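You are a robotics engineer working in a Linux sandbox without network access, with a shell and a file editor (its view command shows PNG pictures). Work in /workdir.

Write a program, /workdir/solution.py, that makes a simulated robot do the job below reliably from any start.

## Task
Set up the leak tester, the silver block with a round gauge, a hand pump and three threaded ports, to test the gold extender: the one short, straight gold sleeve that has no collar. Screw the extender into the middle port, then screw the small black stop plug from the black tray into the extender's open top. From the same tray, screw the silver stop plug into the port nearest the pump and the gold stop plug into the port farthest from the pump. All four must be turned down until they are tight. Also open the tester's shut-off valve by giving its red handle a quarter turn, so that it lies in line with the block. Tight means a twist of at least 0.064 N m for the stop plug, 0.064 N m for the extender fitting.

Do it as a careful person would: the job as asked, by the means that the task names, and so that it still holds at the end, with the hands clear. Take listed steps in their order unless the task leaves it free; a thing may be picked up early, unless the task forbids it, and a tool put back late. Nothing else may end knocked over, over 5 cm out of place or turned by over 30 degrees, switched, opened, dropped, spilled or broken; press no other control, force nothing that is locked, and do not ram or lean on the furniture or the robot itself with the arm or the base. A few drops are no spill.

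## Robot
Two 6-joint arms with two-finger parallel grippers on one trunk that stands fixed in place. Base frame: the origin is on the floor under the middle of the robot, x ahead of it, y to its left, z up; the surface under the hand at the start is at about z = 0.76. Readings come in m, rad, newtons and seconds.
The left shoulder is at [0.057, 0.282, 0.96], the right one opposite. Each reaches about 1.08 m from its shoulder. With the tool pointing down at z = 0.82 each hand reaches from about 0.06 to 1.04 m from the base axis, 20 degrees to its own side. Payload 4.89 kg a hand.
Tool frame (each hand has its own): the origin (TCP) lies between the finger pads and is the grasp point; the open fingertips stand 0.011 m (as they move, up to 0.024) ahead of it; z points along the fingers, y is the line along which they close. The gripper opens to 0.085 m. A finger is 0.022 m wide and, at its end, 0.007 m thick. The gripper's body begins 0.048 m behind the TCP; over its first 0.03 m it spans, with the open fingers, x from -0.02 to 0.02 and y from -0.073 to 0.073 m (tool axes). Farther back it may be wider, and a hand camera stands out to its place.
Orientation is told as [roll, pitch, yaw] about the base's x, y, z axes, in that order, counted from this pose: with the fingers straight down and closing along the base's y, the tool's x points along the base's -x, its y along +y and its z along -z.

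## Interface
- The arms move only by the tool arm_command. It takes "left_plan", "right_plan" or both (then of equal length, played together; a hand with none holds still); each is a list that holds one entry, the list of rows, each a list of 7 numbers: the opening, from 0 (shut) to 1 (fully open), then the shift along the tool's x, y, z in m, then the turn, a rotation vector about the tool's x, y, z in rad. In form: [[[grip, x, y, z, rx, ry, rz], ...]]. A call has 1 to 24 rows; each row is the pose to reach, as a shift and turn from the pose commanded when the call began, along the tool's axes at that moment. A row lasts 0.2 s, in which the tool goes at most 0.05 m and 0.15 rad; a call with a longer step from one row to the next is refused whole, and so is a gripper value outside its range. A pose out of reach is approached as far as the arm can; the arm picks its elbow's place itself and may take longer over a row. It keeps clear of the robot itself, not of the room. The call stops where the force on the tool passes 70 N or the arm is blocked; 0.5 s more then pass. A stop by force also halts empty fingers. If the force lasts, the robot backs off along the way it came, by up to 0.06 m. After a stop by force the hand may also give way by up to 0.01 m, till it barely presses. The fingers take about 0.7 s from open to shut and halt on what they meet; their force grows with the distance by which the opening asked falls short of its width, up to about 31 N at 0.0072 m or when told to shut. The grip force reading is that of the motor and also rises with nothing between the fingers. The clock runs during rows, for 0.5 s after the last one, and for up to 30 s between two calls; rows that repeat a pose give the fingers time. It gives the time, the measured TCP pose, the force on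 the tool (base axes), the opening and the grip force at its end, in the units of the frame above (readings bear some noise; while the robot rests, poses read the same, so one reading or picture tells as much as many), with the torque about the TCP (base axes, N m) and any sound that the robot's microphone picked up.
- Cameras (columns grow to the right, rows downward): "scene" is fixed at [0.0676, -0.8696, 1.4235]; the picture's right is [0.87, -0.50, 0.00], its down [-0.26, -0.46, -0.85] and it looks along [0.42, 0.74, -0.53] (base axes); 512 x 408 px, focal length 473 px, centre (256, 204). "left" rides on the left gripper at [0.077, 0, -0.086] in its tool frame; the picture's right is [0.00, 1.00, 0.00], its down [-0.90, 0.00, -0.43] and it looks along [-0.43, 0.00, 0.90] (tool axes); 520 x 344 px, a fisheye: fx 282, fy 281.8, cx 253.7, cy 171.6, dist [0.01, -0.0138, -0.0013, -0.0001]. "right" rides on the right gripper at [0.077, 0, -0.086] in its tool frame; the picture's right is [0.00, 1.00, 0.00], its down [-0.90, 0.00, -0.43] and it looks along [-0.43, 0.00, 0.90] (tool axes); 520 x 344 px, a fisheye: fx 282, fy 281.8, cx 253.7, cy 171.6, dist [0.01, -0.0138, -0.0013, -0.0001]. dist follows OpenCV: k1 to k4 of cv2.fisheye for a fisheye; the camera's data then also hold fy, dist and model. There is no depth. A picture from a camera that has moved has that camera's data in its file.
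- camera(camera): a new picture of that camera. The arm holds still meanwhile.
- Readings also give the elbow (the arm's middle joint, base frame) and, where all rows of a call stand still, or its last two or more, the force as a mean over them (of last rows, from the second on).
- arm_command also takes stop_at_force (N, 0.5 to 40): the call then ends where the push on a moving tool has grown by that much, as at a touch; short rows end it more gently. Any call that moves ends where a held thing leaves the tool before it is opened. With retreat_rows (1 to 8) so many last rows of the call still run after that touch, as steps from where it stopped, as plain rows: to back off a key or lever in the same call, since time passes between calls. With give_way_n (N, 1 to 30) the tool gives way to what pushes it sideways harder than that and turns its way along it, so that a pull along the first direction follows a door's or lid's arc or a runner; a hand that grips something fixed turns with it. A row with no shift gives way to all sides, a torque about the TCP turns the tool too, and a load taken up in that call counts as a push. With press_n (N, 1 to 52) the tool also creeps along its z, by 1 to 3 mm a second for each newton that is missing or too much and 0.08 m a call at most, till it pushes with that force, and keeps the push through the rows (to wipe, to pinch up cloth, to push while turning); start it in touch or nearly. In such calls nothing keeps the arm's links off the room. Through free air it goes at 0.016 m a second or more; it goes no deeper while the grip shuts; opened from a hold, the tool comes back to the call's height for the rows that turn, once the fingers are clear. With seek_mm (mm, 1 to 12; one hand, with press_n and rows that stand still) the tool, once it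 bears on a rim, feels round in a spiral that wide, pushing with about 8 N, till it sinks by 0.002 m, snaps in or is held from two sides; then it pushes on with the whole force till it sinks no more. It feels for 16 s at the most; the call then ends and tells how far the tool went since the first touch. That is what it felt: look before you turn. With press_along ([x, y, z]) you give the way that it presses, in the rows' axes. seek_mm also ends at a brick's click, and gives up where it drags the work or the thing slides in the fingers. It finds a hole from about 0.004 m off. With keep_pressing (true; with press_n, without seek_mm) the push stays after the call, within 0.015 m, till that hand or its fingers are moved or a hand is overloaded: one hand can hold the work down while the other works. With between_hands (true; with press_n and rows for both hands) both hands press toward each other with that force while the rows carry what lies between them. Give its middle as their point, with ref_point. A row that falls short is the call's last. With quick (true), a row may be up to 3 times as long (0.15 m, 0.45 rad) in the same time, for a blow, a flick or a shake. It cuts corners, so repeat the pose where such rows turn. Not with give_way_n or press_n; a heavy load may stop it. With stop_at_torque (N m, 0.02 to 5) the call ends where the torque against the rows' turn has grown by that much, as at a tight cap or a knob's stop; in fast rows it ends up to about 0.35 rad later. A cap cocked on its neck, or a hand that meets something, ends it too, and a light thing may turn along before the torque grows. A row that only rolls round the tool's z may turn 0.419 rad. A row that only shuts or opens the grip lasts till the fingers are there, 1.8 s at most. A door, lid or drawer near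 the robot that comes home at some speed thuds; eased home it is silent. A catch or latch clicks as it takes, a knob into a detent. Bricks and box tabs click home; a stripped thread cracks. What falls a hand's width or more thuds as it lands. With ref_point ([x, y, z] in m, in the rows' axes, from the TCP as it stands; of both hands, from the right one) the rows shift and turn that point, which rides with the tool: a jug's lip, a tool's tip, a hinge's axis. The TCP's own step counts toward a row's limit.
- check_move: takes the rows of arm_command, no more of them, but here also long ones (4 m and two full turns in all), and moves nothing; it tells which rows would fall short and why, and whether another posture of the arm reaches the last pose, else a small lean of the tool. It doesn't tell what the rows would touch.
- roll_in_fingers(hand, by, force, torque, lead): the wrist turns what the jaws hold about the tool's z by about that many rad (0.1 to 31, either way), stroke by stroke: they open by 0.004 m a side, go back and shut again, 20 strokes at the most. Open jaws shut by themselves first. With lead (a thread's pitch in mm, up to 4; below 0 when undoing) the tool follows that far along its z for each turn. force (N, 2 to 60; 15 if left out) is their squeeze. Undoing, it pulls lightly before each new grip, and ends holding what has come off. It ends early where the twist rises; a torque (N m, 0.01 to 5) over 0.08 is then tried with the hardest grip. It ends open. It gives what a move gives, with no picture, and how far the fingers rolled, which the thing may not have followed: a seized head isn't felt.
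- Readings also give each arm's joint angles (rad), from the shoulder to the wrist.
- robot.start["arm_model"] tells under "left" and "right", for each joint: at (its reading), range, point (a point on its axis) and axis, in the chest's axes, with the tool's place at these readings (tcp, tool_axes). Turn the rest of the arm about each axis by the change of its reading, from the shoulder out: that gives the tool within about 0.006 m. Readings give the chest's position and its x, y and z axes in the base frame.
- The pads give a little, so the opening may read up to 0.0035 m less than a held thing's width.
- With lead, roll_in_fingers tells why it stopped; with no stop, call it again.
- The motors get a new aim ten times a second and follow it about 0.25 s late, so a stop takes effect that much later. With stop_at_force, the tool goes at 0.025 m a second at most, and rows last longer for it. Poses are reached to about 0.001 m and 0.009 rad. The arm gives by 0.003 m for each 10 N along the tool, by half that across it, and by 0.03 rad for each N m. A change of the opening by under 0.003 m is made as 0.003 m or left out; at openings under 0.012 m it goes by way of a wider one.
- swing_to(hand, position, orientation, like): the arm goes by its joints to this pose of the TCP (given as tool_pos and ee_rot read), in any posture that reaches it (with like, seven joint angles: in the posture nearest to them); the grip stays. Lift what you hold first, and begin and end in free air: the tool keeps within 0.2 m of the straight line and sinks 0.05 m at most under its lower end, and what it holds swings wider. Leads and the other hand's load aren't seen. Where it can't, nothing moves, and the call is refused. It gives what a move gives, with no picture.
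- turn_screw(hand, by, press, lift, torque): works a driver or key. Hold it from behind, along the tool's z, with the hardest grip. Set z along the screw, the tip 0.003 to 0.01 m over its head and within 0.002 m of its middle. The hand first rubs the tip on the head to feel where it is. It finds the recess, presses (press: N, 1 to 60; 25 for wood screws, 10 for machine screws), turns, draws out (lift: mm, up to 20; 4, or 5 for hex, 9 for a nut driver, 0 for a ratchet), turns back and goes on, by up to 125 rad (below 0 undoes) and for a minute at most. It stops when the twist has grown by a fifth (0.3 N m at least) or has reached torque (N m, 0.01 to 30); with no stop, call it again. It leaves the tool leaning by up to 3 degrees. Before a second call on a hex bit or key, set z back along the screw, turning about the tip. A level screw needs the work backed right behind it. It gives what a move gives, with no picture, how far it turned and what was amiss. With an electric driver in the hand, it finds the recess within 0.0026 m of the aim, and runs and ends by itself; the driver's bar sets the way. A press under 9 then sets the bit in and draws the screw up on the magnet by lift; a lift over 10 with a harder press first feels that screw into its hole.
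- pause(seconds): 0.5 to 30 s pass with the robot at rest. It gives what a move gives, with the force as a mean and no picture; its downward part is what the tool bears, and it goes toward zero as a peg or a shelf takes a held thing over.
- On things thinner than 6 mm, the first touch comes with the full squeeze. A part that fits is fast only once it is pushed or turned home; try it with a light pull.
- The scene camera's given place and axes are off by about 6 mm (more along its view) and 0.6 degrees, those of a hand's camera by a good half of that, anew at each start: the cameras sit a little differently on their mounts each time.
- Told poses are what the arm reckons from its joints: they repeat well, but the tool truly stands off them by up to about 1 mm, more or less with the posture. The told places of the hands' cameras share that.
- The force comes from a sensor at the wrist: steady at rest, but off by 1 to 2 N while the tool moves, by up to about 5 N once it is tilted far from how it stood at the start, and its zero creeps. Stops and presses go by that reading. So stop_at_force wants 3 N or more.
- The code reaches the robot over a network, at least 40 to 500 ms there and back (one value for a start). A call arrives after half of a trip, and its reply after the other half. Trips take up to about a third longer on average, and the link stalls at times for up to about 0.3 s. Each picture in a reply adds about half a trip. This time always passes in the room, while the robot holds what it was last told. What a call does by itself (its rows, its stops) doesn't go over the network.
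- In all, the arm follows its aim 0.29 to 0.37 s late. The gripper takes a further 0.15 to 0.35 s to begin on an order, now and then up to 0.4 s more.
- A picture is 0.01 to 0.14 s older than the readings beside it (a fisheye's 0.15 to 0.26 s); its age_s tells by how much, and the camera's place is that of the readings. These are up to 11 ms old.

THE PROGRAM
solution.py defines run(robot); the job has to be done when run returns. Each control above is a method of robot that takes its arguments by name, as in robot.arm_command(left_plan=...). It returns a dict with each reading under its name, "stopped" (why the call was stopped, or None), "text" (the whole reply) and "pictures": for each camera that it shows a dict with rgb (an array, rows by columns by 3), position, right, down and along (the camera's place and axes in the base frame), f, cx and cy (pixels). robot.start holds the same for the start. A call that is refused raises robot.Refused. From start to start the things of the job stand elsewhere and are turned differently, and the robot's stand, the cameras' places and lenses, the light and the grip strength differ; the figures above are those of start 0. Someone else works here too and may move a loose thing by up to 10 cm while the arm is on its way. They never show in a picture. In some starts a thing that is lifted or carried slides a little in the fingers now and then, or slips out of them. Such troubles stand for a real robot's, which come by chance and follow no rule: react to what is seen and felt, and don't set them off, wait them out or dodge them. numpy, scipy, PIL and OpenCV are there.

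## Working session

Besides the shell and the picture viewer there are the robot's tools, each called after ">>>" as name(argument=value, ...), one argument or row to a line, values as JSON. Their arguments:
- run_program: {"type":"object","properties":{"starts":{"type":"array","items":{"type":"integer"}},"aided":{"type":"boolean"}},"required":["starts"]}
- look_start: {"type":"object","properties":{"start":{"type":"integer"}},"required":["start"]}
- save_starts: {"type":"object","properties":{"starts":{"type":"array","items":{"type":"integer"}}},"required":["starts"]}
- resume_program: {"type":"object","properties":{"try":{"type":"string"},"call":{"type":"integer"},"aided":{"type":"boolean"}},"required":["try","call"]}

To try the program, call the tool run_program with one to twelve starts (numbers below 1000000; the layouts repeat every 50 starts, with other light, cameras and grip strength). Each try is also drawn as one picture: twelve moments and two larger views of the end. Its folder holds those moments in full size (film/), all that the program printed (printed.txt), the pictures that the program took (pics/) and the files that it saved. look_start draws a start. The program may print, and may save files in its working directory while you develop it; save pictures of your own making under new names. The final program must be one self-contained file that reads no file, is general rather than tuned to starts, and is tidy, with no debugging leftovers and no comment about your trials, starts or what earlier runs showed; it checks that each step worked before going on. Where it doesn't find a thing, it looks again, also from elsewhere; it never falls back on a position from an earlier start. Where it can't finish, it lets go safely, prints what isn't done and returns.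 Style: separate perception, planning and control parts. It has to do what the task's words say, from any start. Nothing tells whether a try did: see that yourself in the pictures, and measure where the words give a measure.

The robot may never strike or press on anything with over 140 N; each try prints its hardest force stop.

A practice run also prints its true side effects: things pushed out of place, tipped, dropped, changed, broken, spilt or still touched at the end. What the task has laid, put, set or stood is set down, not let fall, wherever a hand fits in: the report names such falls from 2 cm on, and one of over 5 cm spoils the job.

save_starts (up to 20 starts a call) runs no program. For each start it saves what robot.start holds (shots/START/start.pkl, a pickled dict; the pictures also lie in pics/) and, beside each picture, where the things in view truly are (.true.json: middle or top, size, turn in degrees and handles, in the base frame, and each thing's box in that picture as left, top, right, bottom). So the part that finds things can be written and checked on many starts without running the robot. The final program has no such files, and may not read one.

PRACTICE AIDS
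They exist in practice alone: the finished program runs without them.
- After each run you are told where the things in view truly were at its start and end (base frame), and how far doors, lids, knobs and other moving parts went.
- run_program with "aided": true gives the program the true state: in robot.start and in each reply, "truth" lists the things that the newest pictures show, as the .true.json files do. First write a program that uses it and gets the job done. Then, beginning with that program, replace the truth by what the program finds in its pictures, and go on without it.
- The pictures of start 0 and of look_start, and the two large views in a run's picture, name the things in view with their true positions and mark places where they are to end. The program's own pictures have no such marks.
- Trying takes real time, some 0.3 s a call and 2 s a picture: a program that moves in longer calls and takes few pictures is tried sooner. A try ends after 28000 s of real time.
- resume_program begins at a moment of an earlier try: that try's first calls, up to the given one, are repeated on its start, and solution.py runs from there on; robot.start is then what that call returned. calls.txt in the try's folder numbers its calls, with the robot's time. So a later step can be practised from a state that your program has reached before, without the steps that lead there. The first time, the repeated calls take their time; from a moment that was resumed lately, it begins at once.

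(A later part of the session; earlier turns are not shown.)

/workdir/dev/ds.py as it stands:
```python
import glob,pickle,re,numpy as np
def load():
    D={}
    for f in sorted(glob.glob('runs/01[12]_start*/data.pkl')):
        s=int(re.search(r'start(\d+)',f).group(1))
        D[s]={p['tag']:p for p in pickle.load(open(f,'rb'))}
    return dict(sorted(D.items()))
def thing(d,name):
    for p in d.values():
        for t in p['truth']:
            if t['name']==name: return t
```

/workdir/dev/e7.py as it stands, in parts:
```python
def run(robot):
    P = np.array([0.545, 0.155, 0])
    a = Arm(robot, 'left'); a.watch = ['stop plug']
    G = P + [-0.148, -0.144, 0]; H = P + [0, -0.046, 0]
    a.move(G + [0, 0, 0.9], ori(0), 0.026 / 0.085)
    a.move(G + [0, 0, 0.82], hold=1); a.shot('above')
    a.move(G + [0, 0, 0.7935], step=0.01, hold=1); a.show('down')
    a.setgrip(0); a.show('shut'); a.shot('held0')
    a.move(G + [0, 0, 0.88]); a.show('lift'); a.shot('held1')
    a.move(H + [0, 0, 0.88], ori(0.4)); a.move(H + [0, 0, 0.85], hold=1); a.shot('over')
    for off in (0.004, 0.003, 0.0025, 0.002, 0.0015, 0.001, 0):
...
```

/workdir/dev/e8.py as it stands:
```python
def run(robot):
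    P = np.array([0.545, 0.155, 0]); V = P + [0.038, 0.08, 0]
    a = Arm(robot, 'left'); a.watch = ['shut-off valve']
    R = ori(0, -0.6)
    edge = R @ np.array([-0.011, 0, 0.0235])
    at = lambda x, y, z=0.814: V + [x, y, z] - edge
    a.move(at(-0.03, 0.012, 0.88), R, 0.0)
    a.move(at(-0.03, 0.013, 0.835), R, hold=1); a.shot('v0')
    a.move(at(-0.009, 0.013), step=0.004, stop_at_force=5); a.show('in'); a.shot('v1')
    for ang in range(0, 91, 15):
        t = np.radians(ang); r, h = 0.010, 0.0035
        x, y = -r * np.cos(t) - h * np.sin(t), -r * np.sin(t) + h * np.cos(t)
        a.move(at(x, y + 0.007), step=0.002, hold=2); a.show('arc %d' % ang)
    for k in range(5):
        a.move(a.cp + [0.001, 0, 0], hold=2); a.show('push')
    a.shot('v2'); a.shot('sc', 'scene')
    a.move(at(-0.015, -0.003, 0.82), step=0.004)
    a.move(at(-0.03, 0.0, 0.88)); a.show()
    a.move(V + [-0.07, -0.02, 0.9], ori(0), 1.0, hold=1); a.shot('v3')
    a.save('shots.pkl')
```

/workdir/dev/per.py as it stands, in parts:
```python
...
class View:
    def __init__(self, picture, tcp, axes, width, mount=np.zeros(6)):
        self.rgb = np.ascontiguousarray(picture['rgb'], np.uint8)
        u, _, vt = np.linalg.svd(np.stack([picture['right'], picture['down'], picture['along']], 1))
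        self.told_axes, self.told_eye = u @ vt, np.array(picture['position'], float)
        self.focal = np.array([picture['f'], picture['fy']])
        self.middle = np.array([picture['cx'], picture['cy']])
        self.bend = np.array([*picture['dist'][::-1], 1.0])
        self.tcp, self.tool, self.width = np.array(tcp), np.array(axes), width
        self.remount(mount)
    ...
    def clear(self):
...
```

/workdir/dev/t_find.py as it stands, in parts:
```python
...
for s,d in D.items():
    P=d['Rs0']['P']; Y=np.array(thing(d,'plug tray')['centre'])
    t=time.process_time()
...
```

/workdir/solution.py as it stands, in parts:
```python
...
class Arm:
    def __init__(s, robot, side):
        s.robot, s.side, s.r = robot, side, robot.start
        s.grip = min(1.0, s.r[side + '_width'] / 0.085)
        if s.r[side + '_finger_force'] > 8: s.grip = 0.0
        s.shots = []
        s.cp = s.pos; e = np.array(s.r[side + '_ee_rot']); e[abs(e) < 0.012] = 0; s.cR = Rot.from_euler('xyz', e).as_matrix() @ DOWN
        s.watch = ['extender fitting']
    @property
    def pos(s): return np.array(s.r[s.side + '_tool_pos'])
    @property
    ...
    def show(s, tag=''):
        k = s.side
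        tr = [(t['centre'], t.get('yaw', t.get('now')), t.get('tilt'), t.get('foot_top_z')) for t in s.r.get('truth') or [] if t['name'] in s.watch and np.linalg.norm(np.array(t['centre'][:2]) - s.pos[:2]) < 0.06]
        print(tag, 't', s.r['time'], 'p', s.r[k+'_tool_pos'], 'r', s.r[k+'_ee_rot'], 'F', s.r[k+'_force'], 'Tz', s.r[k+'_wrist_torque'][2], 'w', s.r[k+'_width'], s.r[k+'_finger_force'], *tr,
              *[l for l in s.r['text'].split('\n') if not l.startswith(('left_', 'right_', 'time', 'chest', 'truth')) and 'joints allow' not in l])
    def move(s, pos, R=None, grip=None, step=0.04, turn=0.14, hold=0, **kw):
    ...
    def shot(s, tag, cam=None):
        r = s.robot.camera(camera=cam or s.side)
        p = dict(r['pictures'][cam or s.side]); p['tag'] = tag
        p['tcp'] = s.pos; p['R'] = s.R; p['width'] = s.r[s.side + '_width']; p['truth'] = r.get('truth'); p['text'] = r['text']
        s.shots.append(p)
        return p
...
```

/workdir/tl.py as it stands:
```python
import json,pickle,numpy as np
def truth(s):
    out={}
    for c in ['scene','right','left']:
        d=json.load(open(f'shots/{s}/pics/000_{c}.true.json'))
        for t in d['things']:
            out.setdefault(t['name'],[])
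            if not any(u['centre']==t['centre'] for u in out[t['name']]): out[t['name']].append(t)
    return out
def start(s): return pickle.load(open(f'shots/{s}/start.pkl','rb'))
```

```bash
cd /workdir && df -h . | tail -1 && python3 - <<'EOF'
import tl,numpy as np,collections
T=tl.truth(1); P=np.array(T['second test port'][0]['centre'])
for k,v in T.items():
    c=np.array([t['centre'] for t in v])-[P[0],P[1],0]
    tops=[t['foot_top_z'][1] for t in v if 'foot_top_z' in t]
    if tops and max(tops)>.784: print(k,len(v),np.round(c.min(0)[:2],2),np.round(c.max(0)[:2],2),max(tops))
EOF
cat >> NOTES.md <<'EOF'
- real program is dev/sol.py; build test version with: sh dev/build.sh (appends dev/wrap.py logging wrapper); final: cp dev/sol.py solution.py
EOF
cat > dev/sol.py <<'EOF'
"""Sets up the leak tester: screws in the extender and three stop plugs, then opens the valve.

The file has five parts: the shapes of the things, perception, planning, control and the job.
Lengths are in metres and angles in radians, in the robot's base frame unless said otherwise.
"""
from dataclasses import dataclass

import cv2
import numpy as np
from scipy.optimize import least_squares
from scipy.spatial.transform import Rotation


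class Trouble(Exception):
    """A step did not work."""


# ======================================================================================
# Shapes
# ======================================================================================

UP = np.array([0.0, 0.0, 1.0])
TABLE = 0.76


@dataclass(frozen=True)
class Part:
    """A threaded part. Its place is the middle of its top."""
    name: str
    height: float
    hold: float  # the fingertips take it this far below its top


EXTENDER = Part("gold extender", 0.020, 0.010)
BLACK_PLUG = Part("black stop plug", 0.011, 0.0075)
SILVER_PLUG = Part("silver stop plug", 0.011, 0.0075)
GOLD_PLUG = Part("gold stop plug", 0.011, 0.0075)
PART_RADIUS = 0.0088
THREAD_LENGTH = 0.005
THREAD_TURN = 6 * np.pi

# The tester's frame lies in the middle port, with x toward the gauge and y toward the pump.
PLATE_TOP, BACK_TOP, BLOCK_TOP, PORT_TOP = TABLE + np.array([0.006, 0.024, 0.032, 0.041])
FAR_PORT, MIDDLE_PORT, PUMP_PORT = PORTS = (-0.046, 0.0, 0.046)
PLATE_MIDDLE, PLATE_HALF = np.array([0.019, 0.040]), np.array([0.055, 0.123])
PUMP = (0.038, 0.118, TABLE + 0.05)
VALVE = np.array([0.038, 0.080, TABLE + 0.054])

TRAY_HALF = np.array([0.038, 0.064])
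TRAY_WALL = 0.0025
TRAY_FLOOR, TRAY_RIM = TABLE + 0.004, TABLE + 0.014

FINGER_HALF_WIDTH, FINGER_THICKNESS = 0.011, 0.0075
FULL_OPENING = 0.085
FINGERTIP = 0.0235  # ahead of the TCP while the fingers are nearly shut


def turned(yaw):
    return np.array([[np.cos(yaw), -np.sin(yaw)], [np.sin(yaw), np.cos(yaw)]])


def apart(a, b):
    """The level distance between points."""
    return np.linalg.norm(np.asarray(a)[..., :2] - np.asarray(b)[..., :2], axis=-1)


def outline(half, z, count):
    """Points along the four sides of a level rectangle."""
    steps = np.linspace(-0.85, 0.85, count)
    return ([(s * half[0], t * half[1], z) for s in (-1, 1) for t in steps]
            + [(t * half[0], s * half[1], z) for s in (-1, 1) for t in steps])


def circle(centre, radius, count):
    angles = np.arange(count) * 2 * np.pi / count
    return centre + radius * np.stack([np.cos(angles), np.sin(angles), 0 * angles], -1)


@dataclass
class Frame:
    """Where a thing stands on the table and how it is turned."""
    xy: np.ndarray
    yaw: float

    def at(self, x, y, z):
        return np.array([*(self.xy + turned(self.yaw) @ (x, y)), z])

    def local(self, points):
        return (np.asarray(points)[..., :2] - self.xy) @ turned(self.yaw)


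# ======================================================================================
# Perception
# ======================================================================================

class View:
    """A picture from a hand's fisheye camera, with the geometry to measure in it."""

    def __init__(self, picture, tcp, tool, opening, mount):
        self.rgb = np.asarray(picture["rgb"], np.float32)
        u, _, vt = np.linalg.svd(np.stack([picture[k] for k in ("right", "down", "along")], 1))
        self.told_axes, self.told_eye = u @ vt, np.array(picture["position"], float)
        self.focal = np.array([picture["f"], picture["fy"]])
        self.middle = np.array([picture["cx"], picture["cy"]])
        self.bend = np.array([*picture["dist"][::-1], 1.0])
        self.tcp = np.array(tcp)
        self.remount(mount)
        self.clear = self._past_the_gripper(tool, opening)

    def remount(self, mount):
        """Corrects the told camera pose by a shift and a turn along the camera's axes."""
        self.eye = self.told_eye + self.told_axes @ mount[:3]
        self.axes = self.told_axes @ Rotation.from_rotvec(mount[3:]).as_matrix()

    def project(self, points):
        c = (np.asarray(points) - self.eye) @ self.axes
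        side = np.hypot(c[..., 0], c[..., 1]) + 1e-12
        angle = np.arctan2(side, c[..., 2])
        scale = angle * np.polyval(self.bend, angle ** 2) / side
        return c[..., :2] * scale[..., None] * self.focal + self.middle

    def on_plane(self, pixels, z):
        m = (np.asarray(pixels, float) - self.middle) / self.focal
        angle = bent = np.linalg.norm(m, axis=-1, keepdims=True) + 1e-12
        for _ in range(5):
            angle = bent / np.polyval(self.bend, angle ** 2)
        ray = np.concatenate([m * np.sin(angle) / bent, np.cos(angle)], -1) @ self.axes.T
        return self.eye + ray * (z - self.eye[2]) / ray[..., 2:]

    def sample(self, points, image=None):
        """What the picture shows at a 2D array of points, and which of them are in view."""
        pixels = self.project(points).astype(np.float32)
        values = cv2.remap(self.rgb if image is None else image, pixels, None, cv2.INTER_LINEAR,
                           borderMode=cv2.BORDER_REPLICATE)
        return values, cv2.remap(self.clear, pixels, None, cv2.INTER_LINEAR) == 255

    def _past_the_gripper(self, tool, opening):
        """The mask of the pixels that the gripper does not cover."""
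        pad = opening / 2 - 0.004
        tip = np.interp(opening, (0.04, FULL_OPENING), (FINGERTIP, 0.011)) + 0.003
        finger = ((pad, tip), (pad + 0.016, tip), (pad, -0.025), (pad + 0.024, -0.025))
        links = ((pad, -0.02), (pad + 0.04, -0.02), (0.008, -0.07), (0.075, -0.07))
        body = ((0.0, -0.052), (0.06, -0.052), (0.0, -0.08), (0.06, -0.08))
        mask = np.full(self.rgb.shape[:2], 255, np.uint8)
        for half, corners in ((0.014, finger), (0.02, links), (0.02, body)):
            for side in (-1, 1):
                box = np.array([(x, side * y, z) for x in (-half, half) for y, z in corners])
                pixels = self.project(self.tcp + box @ tool.T).astype(np.int32)
                cv2.fillConvexPoly(mask, cv2.convexHull(pixels), 0)
        return mask


class Grid:
    """A level lattice of points; rows run along x and columns along y."""

    def __init__(self, centre, half, step):
        cells = np.round(np.broadcast_to(half, 2) / step).astype(int)
        self.xy = centre[:2] + step * (np.stack(np.indices(2 * cells + 1), -1) - cells)

    def at(self, z):
        return np.dstack([self.xy, np.full(self.xy.shape[:2], z)])

    def peaks(self, score, least, span):
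        """The local maxima of a score over the lattice as (score, xy), best first."""
        score = score.astype(np.float32)
        tops = (score > least) & (score == cv2.dilate(score, np.ones((span, span))))
        return sorted(zip(score[tops], self.xy[tops]), key=lambda peak: -peak[0])


def blur(image, sigma):
    return cv2.GaussianBlur(np.asarray(image, np.float32), (0, 0), sigma)


def slope(image):
    return np.hypot(*np.gradient(image))


def lightness(rgb):
    return np.log(rgb.mean(-1) + 10)


def redness(rgb):
    return np.log((rgb[..., 0] + 6) / (rgb[..., 1:].mean(-1) + 6))


def goldness(rgb):
    return np.log((rgb[..., 1] + 8) / (rgb[..., 2] + 8))


# --- The camera's seat on the hand ----------------------------------------------------

MOUNT_SPREAD = np.array([0.004, 0.004, 0.008, 0.006, 0.006, 0.006])


def wood_grain(view, grid):
    rgb, seen = view.sample(grid.at(TABLE))
    grain = blur(lightness(rgb), 1.3) - blur(lightness(rgb), 6)
    return grain / (np.sqrt(blur(grain ** 2, 8)) + 0.003) * seen, seen


def match_grain(first, second, reach, patch=18):
    """Pairs of lattice cells that show the same piece of grain in two top views."""
    (a, seen_a), (b, seen_b) = first, second
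    wide, both, pairs = patch + reach, seen_a & seen_b, []
    for i in range(wide, a.shape[0] - wide, patch):
        for j in range(wide, a.shape[1] - wide, patch):
            piece = np.s_[i - patch:i + patch + 1, j - patch:j + patch + 1]
            if not both[piece].all():
                continue
            fit = cv2.matchTemplate(b[i - wide:i + wide + 1, j - wide:j + wide + 1], a[piece],
                                    cv2.TM_CCOEFF_NORMED)
            u, v = np.unravel_index(fit.argmax(), fit.shape)
            if fit[u, v] > 0.35 and min(u, v) > 0 and max(u, v) < 2 * reach:
                cut = np.array([fit[u - 1:u + 2, v], fit[u, v - 1:v + 2]])
                fine = (cut @ (-0.5, 0, 0.5)) / (cut @ (-1, 2, -1) + 1e-9)
                pairs.append([(i, j), fine + (i + u - reach, j + v - reach)])
    return np.reshape(pairs, (-1, 2, 2))


def fit_mount(views, centre):
    """The camera correction with which all views show the table's grain in one place, or None."""
    def misfit(x):
        for view in views:
            view.remount(x * MOUNT_SPREAD)
        return np.concatenate([b.project(a.on_plane(in_a, TABLE)) - in_b
                               for a, b, in_a, in_b in pairs])

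    x = np.zeros(6)
    for step, reach, noise in ((0.0012, 20, 2.0), (0.0007, 8, 0.8), (0.0007, 4, 0.5)):
        grid = Grid(centre, 0.16, step)
        grains, pairs = [wood_grain(view, grid) for view in views], []
        for i, j in zip(*np.triu_indices(len(views), 1)):
            xy = grid.xy[0, 0] + step * match_grain(grains[i], grains[j], reach)
            points = np.insert(xy, 2, TABLE, axis=-1)
            a, b = views[i], views[j]
            pairs.append((a, b, a.project(points[:, 0]), b.project(points[:, 1])))
        for scale in noise * np.array([4, 2, 1, 1, 1]):
            weight = 1 / (scale + (misfit(x) ** 2).sum(1, keepdims=True) / (4 * scale))
            x = least_squares(lambda x: np.append(weight * misfit(x), 3 * x), x, method="lm",
                              max_nfev=20).x
        agree = np.linalg.norm(misfit(x), axis=1) < 1.0
    return x * MOUNT_SPREAD if agree.sum() > max(60, 0.4 * len(agree)) else None


# --- Outlines: the tester and the tray ------------------------------------------------

def match_stencils(view, stencils, centre, half, step, yaws):
    """The best (score, Frame) for a list of stencils (image, high points, low points, floor).

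    A stencil scores by how clearly its image is higher at its high points than at its low ones.
    """
    size = max(np.hypot(*p[:2]) for _, high, low, _ in stencils for p in high + low)
    margin = int(size / step) + 2
    grid = Grid(centre, np.add(half, margin * step), step)
    rows, columns = np.subtract(grid.xy.shape[:2], 2 * margin)
    layers = {}
    for k, (image, high, low, _) in enumerate(stencils):
        for z in {p[2] for p in high + low}:
            value, seen = view.sample(grid.at(z), image.astype(np.float32))
            layers[k, z] = np.stack([seen, value * seen, value ** 2 * seen]).astype(np.float32)

    def moments(k, points, yaw):
        cells = np.round(np.array(points)[:, :2] @ turned(yaw).T / step).astype(int) + margin
        count, total, squares = sum(layers[k, p[2]][:, i:i + rows, j:j + columns]
                                    for p, (i, j) in zip(points, cells))
        mean = total / (count + 1e-6)
        return count > 0.7 * len(points), mean, np.abs(squares / (count + 1e-6) - mean ** 2)

    best = (0.0, Frame(centre[:2], 0.0))
    for yaw in yaws:
        score = 1.0
        for k, (_, high, low, floor) in enumerate(stencils):
            (seen1, mean1, var1), (seen0, mean0, var0) = moments(k, high, yaw), moments(k, low, yaw)
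            score *= (seen1 & seen0) * np.maximum(mean1 - mean0, 0) / (np.sqrt(var1 + var0) + floor)
        i, j = np.unravel_index(score.argmax(), score.shape)
        if score[i, j] > best[0]:
            best = (score[i, j], Frame(grid.xy[i + margin, j + margin], yaw))
    return best[0] ** (1 / len(stencils)), best[1]


def spot_tester(view):
    """The rough Frame of a bright block on a dark grey plate, or None."""
    block = ([(x, y, BLOCK_TOP) for x in (-0.012, 0, 0.012) for y in (-0.063, -0.023, 0.023, 0.063)]
             + [(x, y, BACK_TOP) for x in (0.024, 0.048) for y in (0.045, 0.06, 0.097)])
    plate = ([(-0.029, y, PLATE_TOP) for y in np.arange(-0.065, 0.15, 0.021)]
             + [(0.002, y, PLATE_TOP) for y in (0.09, 0.12, 0.15)] + [(0.03, 0.154, PLATE_TOP)])
    beside = [(x, -0.082, BLOCK_TOP) for x in (-0.01, 0.01)]
    wood = [(-0.048, y, TABLE) for y in np.arange(-0.065, 0.15, 0.03)]
    rgb = blur(view.rgb, 1.0)
    stencils = [(lightness(rgb), block, plate + beside, 0.1), (redness(rgb), wood, plate + block, 0.05)]
    score, tester = match_stencils(view, stencils, view.tcp + (0.08, 0, 0), (0.28, 0.32), 0.004,
                                   np.radians(np.arange(-180, 180, 5)))
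    return tester if score > 1.8 else None


def shows_pump(view, tester):
    """Whether the blue barrel of the pump stands at the expected end of the tester."""
    rgb, seen = view.sample(Grid(tester.at(*PUMP), 0.012, 0.002).at(PUMP[2]))
    return np.mean(seen & (redness(rgb) < -0.25)) > 0.15


def unlike_tray(view):
    """An image that is low on dark grey and high on wood and on bright things."""
    rgb = blur(view.rgb, 1.0)
    light, red = lightness(rgb), redness(rgb)
    return np.minimum(red + np.maximum(0, light - np.median(light) - 0.6),
                      np.percentile(red[view.clear > 0], 60))


def spot_tray(view):
    """The rough Frame of the black tray, or None."""
    z = (TABLE + TRAY_RIM) / 2
    inside = outline(TRAY_HALF - 0.005, z, 5) + [(0, y, z) for y in (-0.015, 0, 0.015)]
    stencil = (unlike_tray(view), outline(TRAY_HALF + 0.009, z, 5), inside, 0.05)
    score, tray = match_stencils(view, [stencil], view.tcp, (0.2, 0.3), 0.004,
                                 np.radians(np.arange(-90, 90, 6)))
    return tray if score > 1.2 else None


def measure_tray(view, rough):
    outside, inside = ([p for z in (TABLE, TRAY_RIM) for p in outline(TRAY_HALF + gap, z, 15)]
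                       for gap in (0.0015, -0.0015))
    return match_stencils(view, [(unlike_tray(view), outside, inside, 1.0)], rough.xy, 0.012, 0.0005,
                          rough.yaw + np.radians(np.arange(-8, 9)))[1]


# --- Round things: ports, plugs and the extender --------------------------------------

@dataclass(frozen=True)
class RoundLook:
    """How a round thing looks from above."""
    shade: callable  # the grey value in which its rims show best
    rims: tuple  # (radius, weight); the weight is positive where the outside is the brighter
    faint: float  # a slope of the shade, per mm, that counts as half an edge


def shine(rgb):
    return np.sqrt(rgb[..., :2].mean(-1)) / 5


OPEN_PORT = RoundLook(lambda rgb: np.log(rgb[..., 2] + 20), ((0.0058, 1), (0.0103, -0.5)), 0.05)
SLEEVE = RoundLook(shine, ((0.0087, -1), (0.0054, 0.4)), 0.1)
BRIGHT_HEAD = RoundLook(shine, ((0.009, -1), (0.0028, 0.15)), 0.1)
HEX_SOCKET = RoundLook(lightness, ((0.0027, 1),), 0.06)


def ring_kernel(radius, width, step):
    """Weights along a ring, and the same times the two parts of the outward direction."""
    n = int((radius + 3 * width) / step) + 1
    x, y = np.mgrid[-n:n + 1, -n:n + 1] * step
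    r = np.hypot(x, y) + 1e-9
    weight = np.exp(-0.5 * ((r - radius) / width) ** 2)
    weight /= weight.sum()
    return weight, weight * x / r, weight * y / r


def round_things(view, look, centre, half, least):
    """The places of the things with that look around a centre and at its height, best first."""
    step = 0.00025 if half < 0.02 else 0.0005
    grid = Grid(centre, half + 0.013, step)
    rgb, seen = view.sample(grid.at(centre[2]))
    gx, gy = np.gradient(blur(look.shade(rgb), 0.0006 / step), step * 1000)
    size, score = np.hypot(gx, gy) + look.faint, 0
    for radius, weight in look.rims:
        _, kx, ky = ring_kernel(radius, 0.0004, step)
        score += weight * (cv2.filter2D(gx / size, -1, kx) + cv2.filter2D(gy / size, -1, ky))
    score *= seen & (np.abs(grid.xy - centre[:2]).max(-1) <= half)
    peaks = grid.peaks(score, least * sum(abs(w) for _, w in look.rims), int(0.016 / step))
    return [np.append(xy, centre[2]) for _, xy in peaks]


def zones(view, centre):
    """Colours by sector round a part: in its socket, in its bore, on its rim and beside it."""
    bands = ((0.0006, 0.0016), (0.0039, 0.0044), (0.0065, 0.0072), (0.0105, 0.0115))
    rgb = view.sample(np.array([circle(centre, r, 64) for band in bands for r in band]))[0]
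    return rgb.reshape(4, 2, 16, 4, 3).mean((1, 3))


def measure_tester(view, rough, open_ports, slack):
    """The tester's Frame as its open ports give it, or None if one of them is not seen."""
    found = [round_things(view, OPEN_PORT, rough.at(0, y, PORT_TOP), slack, 0.45) for y in open_ports]
    if not all(found):
        return None
    holes, yaw = np.array([places[0] for places in found]), rough.yaw
    if len(holes) > 1:
        row = holes[-1] - holes[0]
        yaw = np.arctan2(-row[0], row[1])
    origins = holes[:, :2] - np.outer(open_ports, turned(yaw)[:, 1])
    return Frame(origins.mean(0), yaw) if apart(origins, origins.mean(0)).max() < slack / 3 else None


def gold_spots(view):
    """Small gold things that stand by themselves in a view from high up, as (score, xy)."""
    step = 0.001
    grid = Grid(view.tcp + (0.05, 0, 0), (0.24, 0.28), step)
    gold, seen = view.sample(grid.at(TABLE + EXTENDER.height), view.rgb @ np.float32([-0.5, 1.5, -1]))
    gold = np.clip(gold, 0, 50)
    on_rim = cv2.filter2D(gold, -1, ring_kernel(0.007, 0.001, step)[0])
    beside = cv2.dilate(blur(gold, 1.5), np.uint8(ring_kernel(0.0145, 0.0006, step)[0] > 0.004))
    return grid.peaks((on_rim - beside) * cv2.erode(np.uint8(seen), np.ones((11, 11))), 4, 25)


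def find_extender(view, near, slack):
    """The place of a gold sleeve with a wide bore and nothing attached to it, or None."""
    for place in round_things(view, SLEEVE, near, slack, 0.6):
        colours = zones(view, place)
        _, bore, rim, beside = lightness(colours)
        if (goldness(colours[:3].mean(1)).max() > 0.3 and np.median(rim) - np.sort(bore)[3] > 0.6
                and np.sort(rim - beside)[1] > 0.5):
            return place
    return None


def find_plugs(view, tray):
    """The places of the stop plugs that stand in the tray, by Part."""
    def in_tray(places):
        return [p for p in places if (np.abs(tray.local(p)) < TRAY_HALF - PART_RADIUS).all()]

    centre, plugs = tray.at(0, 0, TRAY_FLOOR + GOLD_PLUG.height), {}
    spread = np.array([[tray.at(*p) for p in outline(TRAY_HALF * k, TRAY_FLOOR, 9)] for k in (0.3, 0.6)])
    rgb, seen = view.sample(spread)
    if not seen.any():
        return plugs
    floor = np.median(rgb[seen], 0)

    bright = in_tray(round_things(view, BRIGHT_HEAD, centre, TRAY_HALF[1], 0.55))[:2]
    tints = [goldness(zones(view, p)[:3].mean(1)).max() - goldness(floor) for p in bright]
    divide = np.mean(tints) if len(bright) == 2 else 0.19
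    for place, tint in zip(bright, tints):
        plugs[GOLD_PLUG if tint > divide else SILVER_PLUG] = place

    clearest = 1.5
    for place in in_tray(round_things(view, HEX_SOCKET, centre, TRAY_HALF[1], 0.5)):
        socket, inner, outer, _ = lightness(zones(view, place))
        head = (inner + outer) / 2
        contrast = (np.sort(head)[1] - socket.mean()) / (head.std() + 0.04)
        if head.mean() < lightness(floor) - 0.2 and contrast > clearest:
            plugs[BLACK_PLUG], clearest = place, contrast
    return plugs


def pinpoint(view, part, near):
    """The exact place of a part that should stand within a few mm of a point, or None."""
    look = {EXTENDER: SLEEVE, BLACK_PLUG: HEX_SOCKET}.get(part, BRIGHT_HEAD)
    return next(iter(round_things(view, look, near, 0.003, 0.45)), None)


# --- Free room and the valve ----------------------------------------------------------

def things_beside(views, place):
    """Points round a part on the table at which something other than wood is seen."""
    grid = Grid(place, 0.04, 0.001)
    away, votes = apart(grid.xy, place), []
    for view in views:
        rgb, seen = view.sample(grid.at(TABLE + 0.015))
        light, red = lightness(blur(rgb, 0.8)), redness(blur(rgb, 1.3))
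        wood = (away > 0.012) & (away < 0.022)
        wood_light, wood_red = np.median(light[wood]), np.median(red[wood])
        odd = np.maximum.reduce([(wood_red - red) / (0.3 * wood_red + 0.03),
                                 (light - wood_light) / 0.35, slope(light) / 0.12])
        votes.append(np.clip(odd - 1, 0, 1) * seen)
    taken = np.uint8((np.mean(votes, 0) > 0.6) & (away > 0.0125))
    return grid.xy[cv2.morphologyEx(taken, cv2.MORPH_OPEN, np.ones((3, 3))) > 0]


def bare_room(view):
    """Points on the table, and for each the radius of plain, empty surface round it."""
    step = 0.002
    grid = Grid(view.tcp, (0.16, 0.3), step)
    rgb, seen = view.sample(grid.at(TABLE), blur(view.rgb, 1.0))
    plain = (slope(blur(lightness(rgb), 1.0)) < 0.08) & (slope(blur(redness(rgb), 1.5)) < 0.055)
    room = cv2.distanceTransform(np.pad(np.uint8(plain & seen), 1), cv2.DIST_L2, 5)[1:-1, 1:-1]
    return grid.xy.reshape(-1, 2), room.ravel() * step


def handle_angle(view, tester):
    """How far the valve's red handle is from lying in line with the block, or None if unseen."""
    top = tester.at(*VALVE) + 0.002 * UP
    red = redness(view.rgb) - 1.5 * np.maximum(goldness(view.rgb), 0)
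    angles = np.radians(np.arange(-45, 135, 2))
    ways = np.stack([np.sin(angles - tester.yaw), np.cos(angles - tester.yaw), 0 * angles], -1)
    along = np.array([s * r for s in (-1, 1) for r in np.linspace(0.007, 0.014, 8)])
    score = view.sample(top + ways[:, None] * along[:, None], red)[0].mean(1)
    if np.ptp(score) < 0.15:
        return None
    return abs(np.median(angles[score > score.max() - 0.3 * np.ptp(score)]))


# ======================================================================================
# Planning
# ======================================================================================

SURVEY_HEIGHT = TABLE + 0.25  # of the TCP; over everything on the bench
LOOK_HEIGHT = TABLE + 0.115  # of the TCP; over the gauge, but not over the pump
WORK_REACH, SURVEY_REACH = 0.865, 0.82  # from an arm's first axis
LANE = -0.07  # in the tester's x: low hands pass the tester this far in front of it
PICK_OPENING = 0.024


def pointing_down(yaw, lean=0.0):
    """The tool's axes; with a lean, its fingers point forward as well as down."""
    return Rotation.from_euler("xyz", [0, -lean, yaw]).as_matrix() @ np.diag([-1.0, 1.0, -1.0])


def within_reach(base, point, reach):
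    """The nearest point to the given one that an arm reaches."""
    way = point[:2] - base
    length = np.linalg.norm(way)
    return np.append(base + way * np.clip(length, 0.28, reach) / length, point[2])


def on_tester(tester, point, margin):
    return (np.abs(tester.local(point) - PLATE_MIDDLE) < PLATE_HALF + margin).all(-1)


def route(tester, start, goal):
    """Level waypoints, at the higher end's height, that keep clear of the gauge and the pump."""
    z = max(start[2], goal[2])
    over_goal = np.append(goal[:2], z)
    if tester is None or z > SURVEY_HEIGHT - 0.02 or apart(start, goal) < 0.02:
        return [over_goal]
    ends = tester.local([start, goal])
    offsets = ends[:, 1] - PLATE_MIDDLE[1]
    if abs(offsets.sum()) - abs(np.diff(offsets)[0]) > 2 * (PLATE_HALF[1] + 0.05):
        return [over_goal]  # both ends lie off the same end of the tester
    return [tester.at(LANE, y, z) for x, y in ends if x > LANE] + [over_goal]


def finger_room(place, yaw, obstacles):
    """The gap between the fingers, opened round a part, and the nearest obstacle point."""
    if len(obstacles) == 0:
        return np.inf
    local = np.abs(Frame(place[:2], yaw).local(obstacles))
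    local[:, 1] = np.abs(local[:, 1] - (PICK_OPENING + FINGER_THICKNESS) / 2)
    beyond = local - (FINGER_HALF_WIDTH, FINGER_THICKNESS / 2)
    return (np.linalg.norm(np.maximum(beyond, 0), axis=1) + np.minimum(beyond.max(1), 0)).min()


def plan_grasp(place, obstacles, failed=()):
    """The (yaw, gap) that leaves the fingers most room, away from yaws that have failed."""
    yaws = np.radians(np.arange(-90, 91, 3))
    gaps = np.array([min(finger_room(place, yaw, obstacles), 0.008) for yaw in yaws])
    merit = gaps - 0.0005 * np.abs(yaws)
    for yaw in failed:
        merit -= 0.01 * (np.abs(np.sin(yaws - yaw)) < 0.3)
    return yaws[merit.argmax()], gaps[merit.argmax()]


def tray_obstacles(tray, plugs, but):
    """Points on the tray's walls and on all the plugs but one."""
    points = [tray.at(*p) for p in outline(TRAY_HALF - TRAY_WALL, TRAY_RIM, 60)]
    for part, place in plugs.items():
        if part is not but:
            points += [*circle(place, PART_RADIUS, 36), *circle(place, PART_RADIUS / 2, 12)]
    return np.array(points)[:, :2]


def free_place_in_tray(tray, plugs, part):
    """Where in the tray a plug has most room round it."""
    obstacles = tray_obstacles(tray, plugs, part)
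    places = [tray.at(x, y, plugs[part][2])
              for x in np.arange(-0.01, 0.011, 0.002) for y in np.arange(-0.04, 0.041, 0.002)]
    return max(places, key=lambda place: apart(obstacles, place).min())


def choose_spot(points, room, wanted_room, wish, bases):
    """A bare spot near a wished point that the arms with the given bases reach, or None."""
    merit = np.minimum(room, wanted_room) - 0.1 * apart(points, wish)
    usable = room > wanted_room / 2
    for base in bases:
        usable &= (apart(points, base) > 0.33) & (apart(points, base) < SURVEY_REACH)
    return np.append(points[usable][merit[usable].argmax()], TABLE) if usable.any() else None


def valve_sweep(tester, overshoot):
    """Where the edge of the shut fingertips goes to push the handle's near end round."""
    lever, half_blade = 0.012, 0.0035
    path = [(-0.03, 0.018), (-lever, 0.018)]
    for angle in np.radians(np.arange(0, 91, 10)):
        x, y = turned(angle) @ (-lever, half_blade)
        path.append((x, y + FINGER_THICKNESS * np.cos(angle)))
    path.append((overshoot - half_blade, -lever))
    return [tester.at(*(VALVE + (x, y, 0))) for x, y in path]


# ======================================================================================
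# Control
# ======================================================================================

MAX_ROWS, ROW_TURN, ROW_ROLL = 24, 0.14, 0.4
TOUCH = 4.0  # N
GIVE_ALONG, GIVE_ACROSS = 0.0003, 0.00015  # m per N
STROKE = 0.8  # what the fingers can turn beside the gauge
LOOSE_OPENING, LIGHT_GRIP = 0.021, 0.0125
TIGHT = 0.125  # N m; about twice what is asked, as the reading is noisy


class Arm:
    """One arm. It keeps track of the commanded pose, which the robot's rows count from."""

    def __init__(self, robot, side):
        self.robot, self.side, self.reply = robot, side, robot.start
        first_axis = np.array(robot.start["arm_model"][side]["point"][0])
        self.base = (robot.start["chest position"] + first_axis @ robot.start["chest axes"])[:2]
        self.place, self.axes = self.measured_pose()
        self.opening = FULL_OPENING
        self.mount = None  # the camera's correction, once it is calibrated
        self.load = None  # the Part that is being carried

    def reading(self, name):
        return np.array(self.reply[f"{self.side}_{name}"], float)

    def measured_pose(self):
        turn = Rotation.from_euler("xyz", self.reading("ee_rot")).as_matrix()
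        return self.reading("tool_pos"), turn @ pointing_down(0)

    def grips_part(self):
        return 0.0145 < self.reading("width") < 0.0195

    def feel(self):
        """The force on the resting tool and the twist on it about the vertical."""
        self.reply = self.robot.pause(seconds=0.5)
        return self.reading("force"), self.reading("wrist_torque")[2]

    def look(self):
        picture = self.robot.camera(camera=self.side)["pictures"][self.side]
        mount = np.zeros(6) if self.mount is None else self.mount
        return View(picture, self.place, self.axes, float(self.reading("width")), mount)

    def play(self, poses, **options):
        """Runs (place, axes, opening) poses as rows; tells whether the robot stopped early."""
        for first in range(0, len(poses), MAX_ROWS):
            batch = poses[first:first + MAX_ROWS]
            rows = [np.hstack([opening / FULL_OPENING, (place - self.place) @ self.axes,
                               Rotation.from_matrix(self.axes.T @ axes).as_rotvec()]).tolist()
                    for place, axes, opening in batch]
            self.reply = self.robot.arm_command(**{f"{self.side}_plan": [rows]}, **options)
            self.place, self.axes, self.opening = batch[-1]
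            place, axes = self.measured_pose()
            twist = Rotation.from_matrix(axes @ self.axes.T).as_rotvec()
            if self.reply["stopped"] or "press_n" in options:
                level = place if apart(place, self.place) > 0.002 else self.place
                self.place = np.append(level[:2], place[2] - GIVE_ALONG * self.reading("force")[2])
                self.axes = axes if np.linalg.norm(twist) > 0.03 else self.axes
                return bool(self.reply["stopped"])
            if np.linalg.norm(place - self.place) > 0.008 or np.linalg.norm(twist) > 0.06:
                self.place, self.axes = place, axes
                raise Trouble(f"the {self.side} arm fell short of a pose")
        return False

    def line(self, start, goal, step, opening):
        """Evenly spaced poses from one (place, axes) to another."""
        shift = goal[0] - start[0]
        turn = Rotation.from_matrix(start[1].T @ goal[1]).as_rotvec()
        count = int(np.ceil(max(np.linalg.norm(shift) / step, np.linalg.norm(turn) / ROW_TURN) - 1e-6))
        return [(start[0] + shift * k / count,
                 start[1] @ Rotation.from_rotvec(turn * k / count).as_matrix(), opening)
                for k in range(1, count + 1)]

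    def path(self, places, axes, opening, step):
        """Poses through the places, with a rest at the end; the tool turns on the first leg."""
        axes = self.axes if axes is None else axes
        opening = self.opening if opening is None else opening
        stations = [(self.place, self.axes)] + [(place, axes) for place in places]
        poses = [p for a, b in zip(stations, stations[1:]) for p in self.line(a, b, step, opening)]
        return poses + [(places[-1], axes, opening)] * 2

    def move(self, *places, axes=None, opening=None, step=0.04):
        """Moves through free air."""
        stopped = self.play(self.path(places, axes, opening, step))
        if self.load and stopped:
            self.feel()
        if self.load and not self.grips_part():
            part, self.load = self.load, None
            raise Trouble(f"the {part.name} slipped out of the fingers")
        if stopped:
            raise Trouble(f"the {self.side} arm was stopped: {self.reply['stopped']}")

    def probe(self, *places, step=0.004, force=TOUCH):
        """Moves slowly; tells whether the tool met something on the way."""
        return self.play(self.path(places, None, None, step), stop_at_force=force)

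    def rise(self, z, step=0.04):
        if z > self.place[2] + 0.001:
            self.move(np.append(self.place[:2], z), step=step)

    def travel(self, tester, goal, axes, opening=None, step=0.04):
        """Goes up, round the tester and down to a goal."""
        self.rise(goal[2])
        self.move(*route(tester, self.place, goal), goal, axes=axes, opening=opening, step=step)

    def grip(self, opening):
        self.play([(self.place, self.axes, opening)])

    def roll(self, steps, **options):
        """Turns on the spot through a list of (yaw, opening)."""
        return self.play([(self.place, pointing_down(yaw), opening) for yaw, opening in steps], **options)


def tcp_holding(part, top):
    """Where the TCP is when it holds a part whose top is at that place."""
    return top + (FINGERTIP - part.hold) * UP


def grasp(arm, part, place):
    """Takes a standing part from right above it."""
    above = arm.place[2]
    arm.move(np.append(place[:2], above))
    if arm.probe(tcp_holding(part, place), step=0.003):
        arm.rise(above, step=0.01)
        raise Trouble(f"the fingers met something beside the {part.name}")
    arm.grip(0.0)
    if not arm.grips_part():
        arm.grip(PICK_OPENING)
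        arm.rise(above, step=0.01)
        raise Trouble(f"the fingers missed the {part.name}")
    arm.load = part


def set_down(arm, floor):
    """Lowers the load until it stands, lets go and draws the fingers off it."""
    standing = tcp_holding(arm.load, np.append(arm.place[:2], floor + arm.load.height))
    if not arm.probe(standing + 0.002 * UP):
        arm.probe(standing - 0.0005 * UP, step=0.0007, force=3.0)
    arm.load = None
    arm.grip(PICK_OPENING)
    arm.rise(arm.place[2] + 0.025, step=0.008)


def start_thread(arm, socket, yaw):
    """Sets the load on a socket and turns it in by a stroke; tells whether it then holds a pull."""
    touching = tcp_holding(arm.load, socket + arm.load.height * UP)
    arm.move(touching + 0.004 * UP, axes=pointing_down(yaw + STROKE / 2))
    free, _ = arm.feel()
    if not arm.probe(touching - 0.005 * UP, step=0.0007):
        return False
    turn = [yaw + STROKE / 2] * 2 + list(yaw + np.linspace(STROKE / 2, -STROKE / 2, 9))
    arm.roll([(angle, 0.0) for angle in turn], press_n=TOUCH)
    arm.move(arm.place + 0.003 * UP)
    force = arm.feel()[0] - free
    if force[2] > -2.0:
        return False
    relief = np.clip(force * (GIVE_ACROSS, GIVE_ACROSS, GIVE_ALONG), -0.002, 0.002)
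    arm.move(arm.place + relief)
    arm.load = None
    arm.grip(LOOSE_OPENING)
    return True


def run_down(arm, yaw):
    """Spins a started part most of the way to its seat, with a light grip."""
    first, last = yaw + STROKE / 2, yaw - STROKE / 2
    stroke = ([(angle, LIGHT_GRIP) for angle in (first, yaw, last)]
              + [(angle, LOOSE_OPENING) for angle in (last, yaw, first)])
    if arm.roll(stroke * int(THREAD_TURN / STROKE - 2)):
        raise Trouble(f"the {arm.side} arm was stopped: {arm.reply['stopped']}")


def tighten(arm, yaw):
    """Turns on in small steps with a firm grip; tells whether the twist has reached TIGHT."""
    for _ in range(int(THREAD_TURN / STROKE)):
        _, free = arm.feel()
        arm.grip(0.0)
        angle, twist = yaw + STROKE / 2, 0.0
        while arm.grips_part() and twist < TIGHT and angle > yaw - STROKE / 2 + 0.01:
            step = 0.2 if twist < 0.035 else 0.1 if twist < 0.08 else 0.05
            arm.roll([(angle - step / 2, 0.0), (angle - step, 0.0)])
            angle -= step
            twist = arm.reading("wrist_torque")[2] - free
            if twist >= TIGHT:
                twist = arm.feel()[1] - free
        held = arm.grips_part()
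        arm.grip(LOOSE_OPENING)
        if twist >= TIGHT or not held:
            return held
        arm.move(arm.place, axes=pointing_down(yaw + STROKE / 2))
    return False


def push_valve(arm, tester, overshoot):
    """Swings the handle round with the shut fingertips, leaning so as to keep off the pump."""
    axes = pointing_down(tester.yaw, lean=0.6)
    edge = axes @ (-FINGER_HALF_WIDTH, 0, FINGERTIP)
    start, *sweep = [point - edge for point in valve_sweep(tester, overshoot)]
    back = tester.at(-1, 0, 0) - tester.at(0, 0, 0)
    arm.travel(tester, start + 0.06 * back + 0.05 * UP, pointing_down(tester.yaw), opening=0.0)
    arm.move(start + 0.03 * UP, axes=axes)
    if not arm.probe(start, sweep[0]):
        arm.probe(*sweep[1:], step=0.003, force=20.0)
    arm.move(arm.place + 0.012 * back + 0.006 * UP, step=0.005)
    arm.move(arm.place + 0.03 * back + 0.06 * UP)


# ======================================================================================
# The job
# ======================================================================================

ATTEMPTS = 6


class Job:
    def __init__(self, robot):
        self.arms = self.left, self.right = Arm(robot, "left"), Arm(robot, "right")
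        self.tester = None
        self.tray = None
        self.open_ports = list(PORTS)
        self.extender = None  # where it was last seen
        self.failed_yaws = []

    # --- Getting about ----------------------------------------------------------------

    def park(self, arm):
        rest = np.array([arm.base[0] + 0.34, 1.35 * arm.base[1], SURVEY_HEIGHT + 0.05])
        if np.linalg.norm(arm.place - rest) > 0.01:
            arm.travel(self.tester, rest, pointing_down(0))

    def make_way_for(self, arm):
        self.park(self.right if arm is self.left else self.left)

    def arm_for(self, *points):
        """An arm that reaches all the points, or None."""
        return next((arm for arm in self.arms if apart(points, arm.base).max() < WORK_REACH), None)

    def survey(self, point, arm=None):
        """A view of the bench round a point from high up."""
        arm = arm or min(self.arms, key=lambda arm: apart(point, arm.base))
        self.make_way_for(arm)
        goal = within_reach(arm.base, np.append(point[:2], SURVEY_HEIGHT), SURVEY_REACH)
        arm.travel(self.tester, goal, pointing_down(0), FULL_OPENING)
        return arm.look()

    def look_at(self, arm, point, yaw=0.0, height=LOOK_HEIGHT):
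        goal = within_reach(arm.base, np.append(point[:2], height), WORK_REACH + 0.01)
        arm.travel(self.tester, goal, pointing_down(yaw), FULL_OPENING)
        return arm.look()

    def bare_spot(self, arm, near, room, users):
        """An empty piece of the table in front of the things near a point."""
        along = self.tester.local(near)[1]
        for shift in (0.0, -0.15, 0.15):
            wish = self.tester.at(-0.16, along + shift, TABLE)
            spot = choose_spot(*bare_room(self.survey(wish, arm)), room, wish, [a.base for a in users])
            if spot is not None:
                return spot
        raise Trouble("there is no free room on the table")

    def get_ready(self, arm, near):
        """Clears the way for an arm and, the first time, calibrates its camera."""
        self.make_way_for(arm)
        for height in (TABLE + 0.08, TABLE + 0.06):
            if arm.mount is None:
                spot = self.bare_spot(arm, near, 0.1, [arm])
                stations = ((0, 0, 0.07), (-0.05, 0, 0), (0, -1.5, 0), (0.05, 0, 0), (0, 1.5, 0))
                views = [self.look_at(arm, spot + (0, aside, 0), yaw, height + higher)
                         for aside, yaw, higher in stations]
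                arm.mount = fit_mount(views, spot)
        if arm.mount is None:
            raise Trouble(f"the {arm.side} camera could not be calibrated")

    # --- Finding the things -----------------------------------------------------------

    def search_tester(self):
        for point in [(x, y) for y in (0.2, 0.42, -0.1, -0.4) for x in (0.47, 0.68)]:
            rough = spot_tester(self.survey(np.array(point)))
            if rough:
                view = self.survey(rough.at(0, 0.03, 0) - (0.02, 0, 0))
                rough = spot_tester(view)
                tester = rough and measure_tester(view, rough, self.open_ports or PORTS, 0.018)
                if tester and shows_pump(view, tester):
                    self.tester = tester
                    return
        raise Trouble("the leak tester was not found")

    def sight_tester(self, arm):
        """Measures the tester from close by, with the arm that is to work on it."""
        for back in (0.01, 0.03):
            view = self.look_at(arm, self.tester.at(-back, 0, 0), self.tester.yaw)
            tester = measure_tester(view, self.tester, self.open_ports, 0.015)
            if tester:
                self.tester = tester
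                return
        self.search_tester()
        raise Trouble("the ports were not where they had been seen")

    def sight_plugs(self, arm, part):
        """The plugs in the tray, the given one among them."""
        stations = [self.tester.at(x, y, 0) for y in (-0.05, -0.3, 0.2) for x in (-0.15, -0.27, 0.0)]
        for station in [None] * bool(self.tray) + stations:
            rough = self.tray if station is None else spot_tray(self.survey(station, arm))
            for yaw in (0.0, 0.7, -0.7):
                if rough is None or on_tester(self.tester, rough.xy, 0.02):
                    break
                view = self.look_at(arm, rough.xy, yaw, LOOK_HEIGHT - 0.02)
                rough = spot_tray(view)
                if rough and apart(rough.xy, view.tcp) < 0.03:
                    tray = measure_tray(view, rough)
                    plugs = find_plugs(view, tray)
                    if part in plugs:
                        self.tray = tray
                        return plugs
        raise Trouble(f"the {part.name} was not found")

    def extender_leads(self):
        """Places where the extender may stand, the likeliest first; it looks round as needed."""
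        if self.extender is not None:
            yield self.extender
        tried = []
        rounds = (((0.02, -0.32), (0.02, -0.56), (0.12, -0.42)),
                  ((-0.13, -0.56), (-0.13, -0.32), (0.12, -0.24), (0.12, -0.62), (0.02, -0.72)),
                  ((-0.16, -0.05), (-0.16, 0.3)))
        spots = []
        for stations, least in zip(rounds, (12, 6, 6)):
            for x, y in stations:
                spots += gold_spots(self.survey(self.tester.at(x, y, 0)))
            for score, xy in sorted(spots, key=lambda spot: -spot[0]):
                in_tray = self.tray and (np.abs(self.tray.local(xy)) < TRAY_HALF).all()
                if (score > least and not in_tray and not on_tester(self.tester, xy, 0.06)
                        and all(apart(xy, other) > 0.03 for other in tried)):
                    tried.append(xy)
                    yield np.append(xy, TABLE + EXTENDER.height)

    def sight_extender(self):
        """The arm that has found the extender, and the obstacles beside it."""
        for lead in self.extender_leads():
            arm = self.arm_for(lead)
            if arm is None:
                continue
            self.get_ready(arm, lead)
            views, places = [], []
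            for yaw in (0.0, 0.9, -0.9):
                views.append(self.look_at(arm, lead, yaw))
                place = find_extender(views[-1], lead, 0.11)
                if place is not None and any(apart(place, other) < 0.002 for other in places):
                    self.extender = place
                    return arm, things_beside(views, place)
                if place is not None:
                    places.append(place)
                    lead = place
                elif yaw and not places:
                    break
        self.extender = None
        raise Trouble("the gold extender was not found")

    # --- Fetching the parts -----------------------------------------------------------

    def pick(self, arm, part, place, obstacles):
        yaw, _ = plan_grasp(place, obstacles, self.failed_yaws)
        arm.travel(self.tester, place + (FINGERTIP + 0.015) * UP, pointing_down(yaw), PICK_OPENING)
        place = pinpoint(arm.look(), part, place)
        if place is None:
            raise Trouble(f"the {part.name} was no longer where it had been seen")
        self.failed_yaws.append(yaw)
        grasp(arm, part, place)
        self.failed_yaws.clear()

    def carry(self, arm, foot, yaw):
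        """Takes the load's lower end to a point."""
        goal = tcp_holding(arm.load, foot + arm.load.height * UP)
        arm.rise(goal[2], step=0.012)
        arm.travel(self.tester, goal, pointing_down(yaw), step=0.025)

    def fetch_extender(self):
        """Picks the extender up; where no arm reaches both it and the port, it changes hands."""
        port = self.tester.at(0, MIDDLE_PORT, PORT_TOP)
        if self.tray is None:
            self.tray = spot_tray(self.survey(self.tester.at(-0.15, -0.05, 0)))
        arm, obstacles = self.sight_extender()
        if apart(port, arm.base) > WORK_REACH:
            spot = self.bare_spot(arm, (self.extender + port) / 2, 0.06, self.arms)
            self.pick(arm, EXTENDER, self.extender, obstacles)
            self.carry(arm, spot + 0.04 * UP, 0.0)
            set_down(arm, TABLE)
            self.extender = spot + EXTENDER.height * UP
            arm, obstacles = self.sight_extender()
        self.sight_tester(arm)
        self.pick(arm, EXTENDER, self.extender, obstacles)
        return arm

    def fetch_plug(self, part):
        """Picks a plug from the tray, first moving aside a neighbour that leaves no room."""
        arm = self.arm_for(self.tester.at(0, 0, 0))
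        self.get_ready(arm, self.tester.xy)
        self.sight_tester(arm)
        plugs = self.sight_plugs(arm, part)
        _, gap = plan_grasp(plugs[part], tray_obstacles(self.tray, plugs, part))
        near = [other for other in plugs if other is not part and apart(plugs[other], plugs[part]) < 0.035]
        if gap < 0.002 and near:
            other = min(near, key=lambda other: apart(plugs[other], plugs[part]))
            self.shift_plug(arm, other, plugs)
            plugs = self.sight_plugs(arm, part)
        self.pick(arm, part, plugs[part], tray_obstacles(self.tray, plugs, part))
        return arm

    def shift_plug(self, arm, part, plugs):
        obstacles = tray_obstacles(self.tray, plugs, part)
        goal = free_place_in_tray(self.tray, plugs, part)
        self.pick(arm, part, plugs[part], obstacles)
        self.carry(arm, np.append(goal[:2], TRAY_RIM + 0.004), plan_grasp(goal, obstacles)[0])
        set_down(arm, TRAY_FLOOR)

    # --- The steps --------------------------------------------------------------------

    def fit(self, part, port, seat):
        """Screws a part in over a port until it is tight on a seat of that height."""
        arm = self.fetch_extender() if part is EXTENDER else self.fetch_plug(part)
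        socket, yaw = self.tester.at(0, port, seat), self.tester.yaw
        self.carry(arm, socket + 0.008 * UP, yaw + STROKE / 2)
        for aim in [socket, *circle(socket, 0.002, 6)]:
            if start_thread(arm, aim, yaw):
                break
            arm.rise(arm.place[2] + 0.004)
        else:
            raise Trouble(f"the thread of the {part.name} did not catch")
        if port in self.open_ports:
            self.open_ports.remove(port)
        arm.move(np.append(arm.place[:2], seat + 0.0018 + FINGERTIP), axes=pointing_down(yaw + STROKE / 2))
        run_down(arm, yaw)
        tight = tighten(arm, yaw)
        arm.grip(PICK_OPENING + 0.002)
        arm.rise(LOOK_HEIGHT, step=0.012)
        if not tight:
            raise Trouble(f"the {part.name} did not come tight")

    def open_valve(self):
        arm = self.arm_for(self.tester.at(*VALVE))
        self.get_ready(arm, self.tester.xy)
        for overshoot in (0.0005, 0.0015, 0.0025, None):
            view = self.look_at(arm, self.tester.at(-0.04, 0.06, 0), self.tester.yaw, LOOK_HEIGHT + 0.05)
            angle = handle_angle(view, self.tester)
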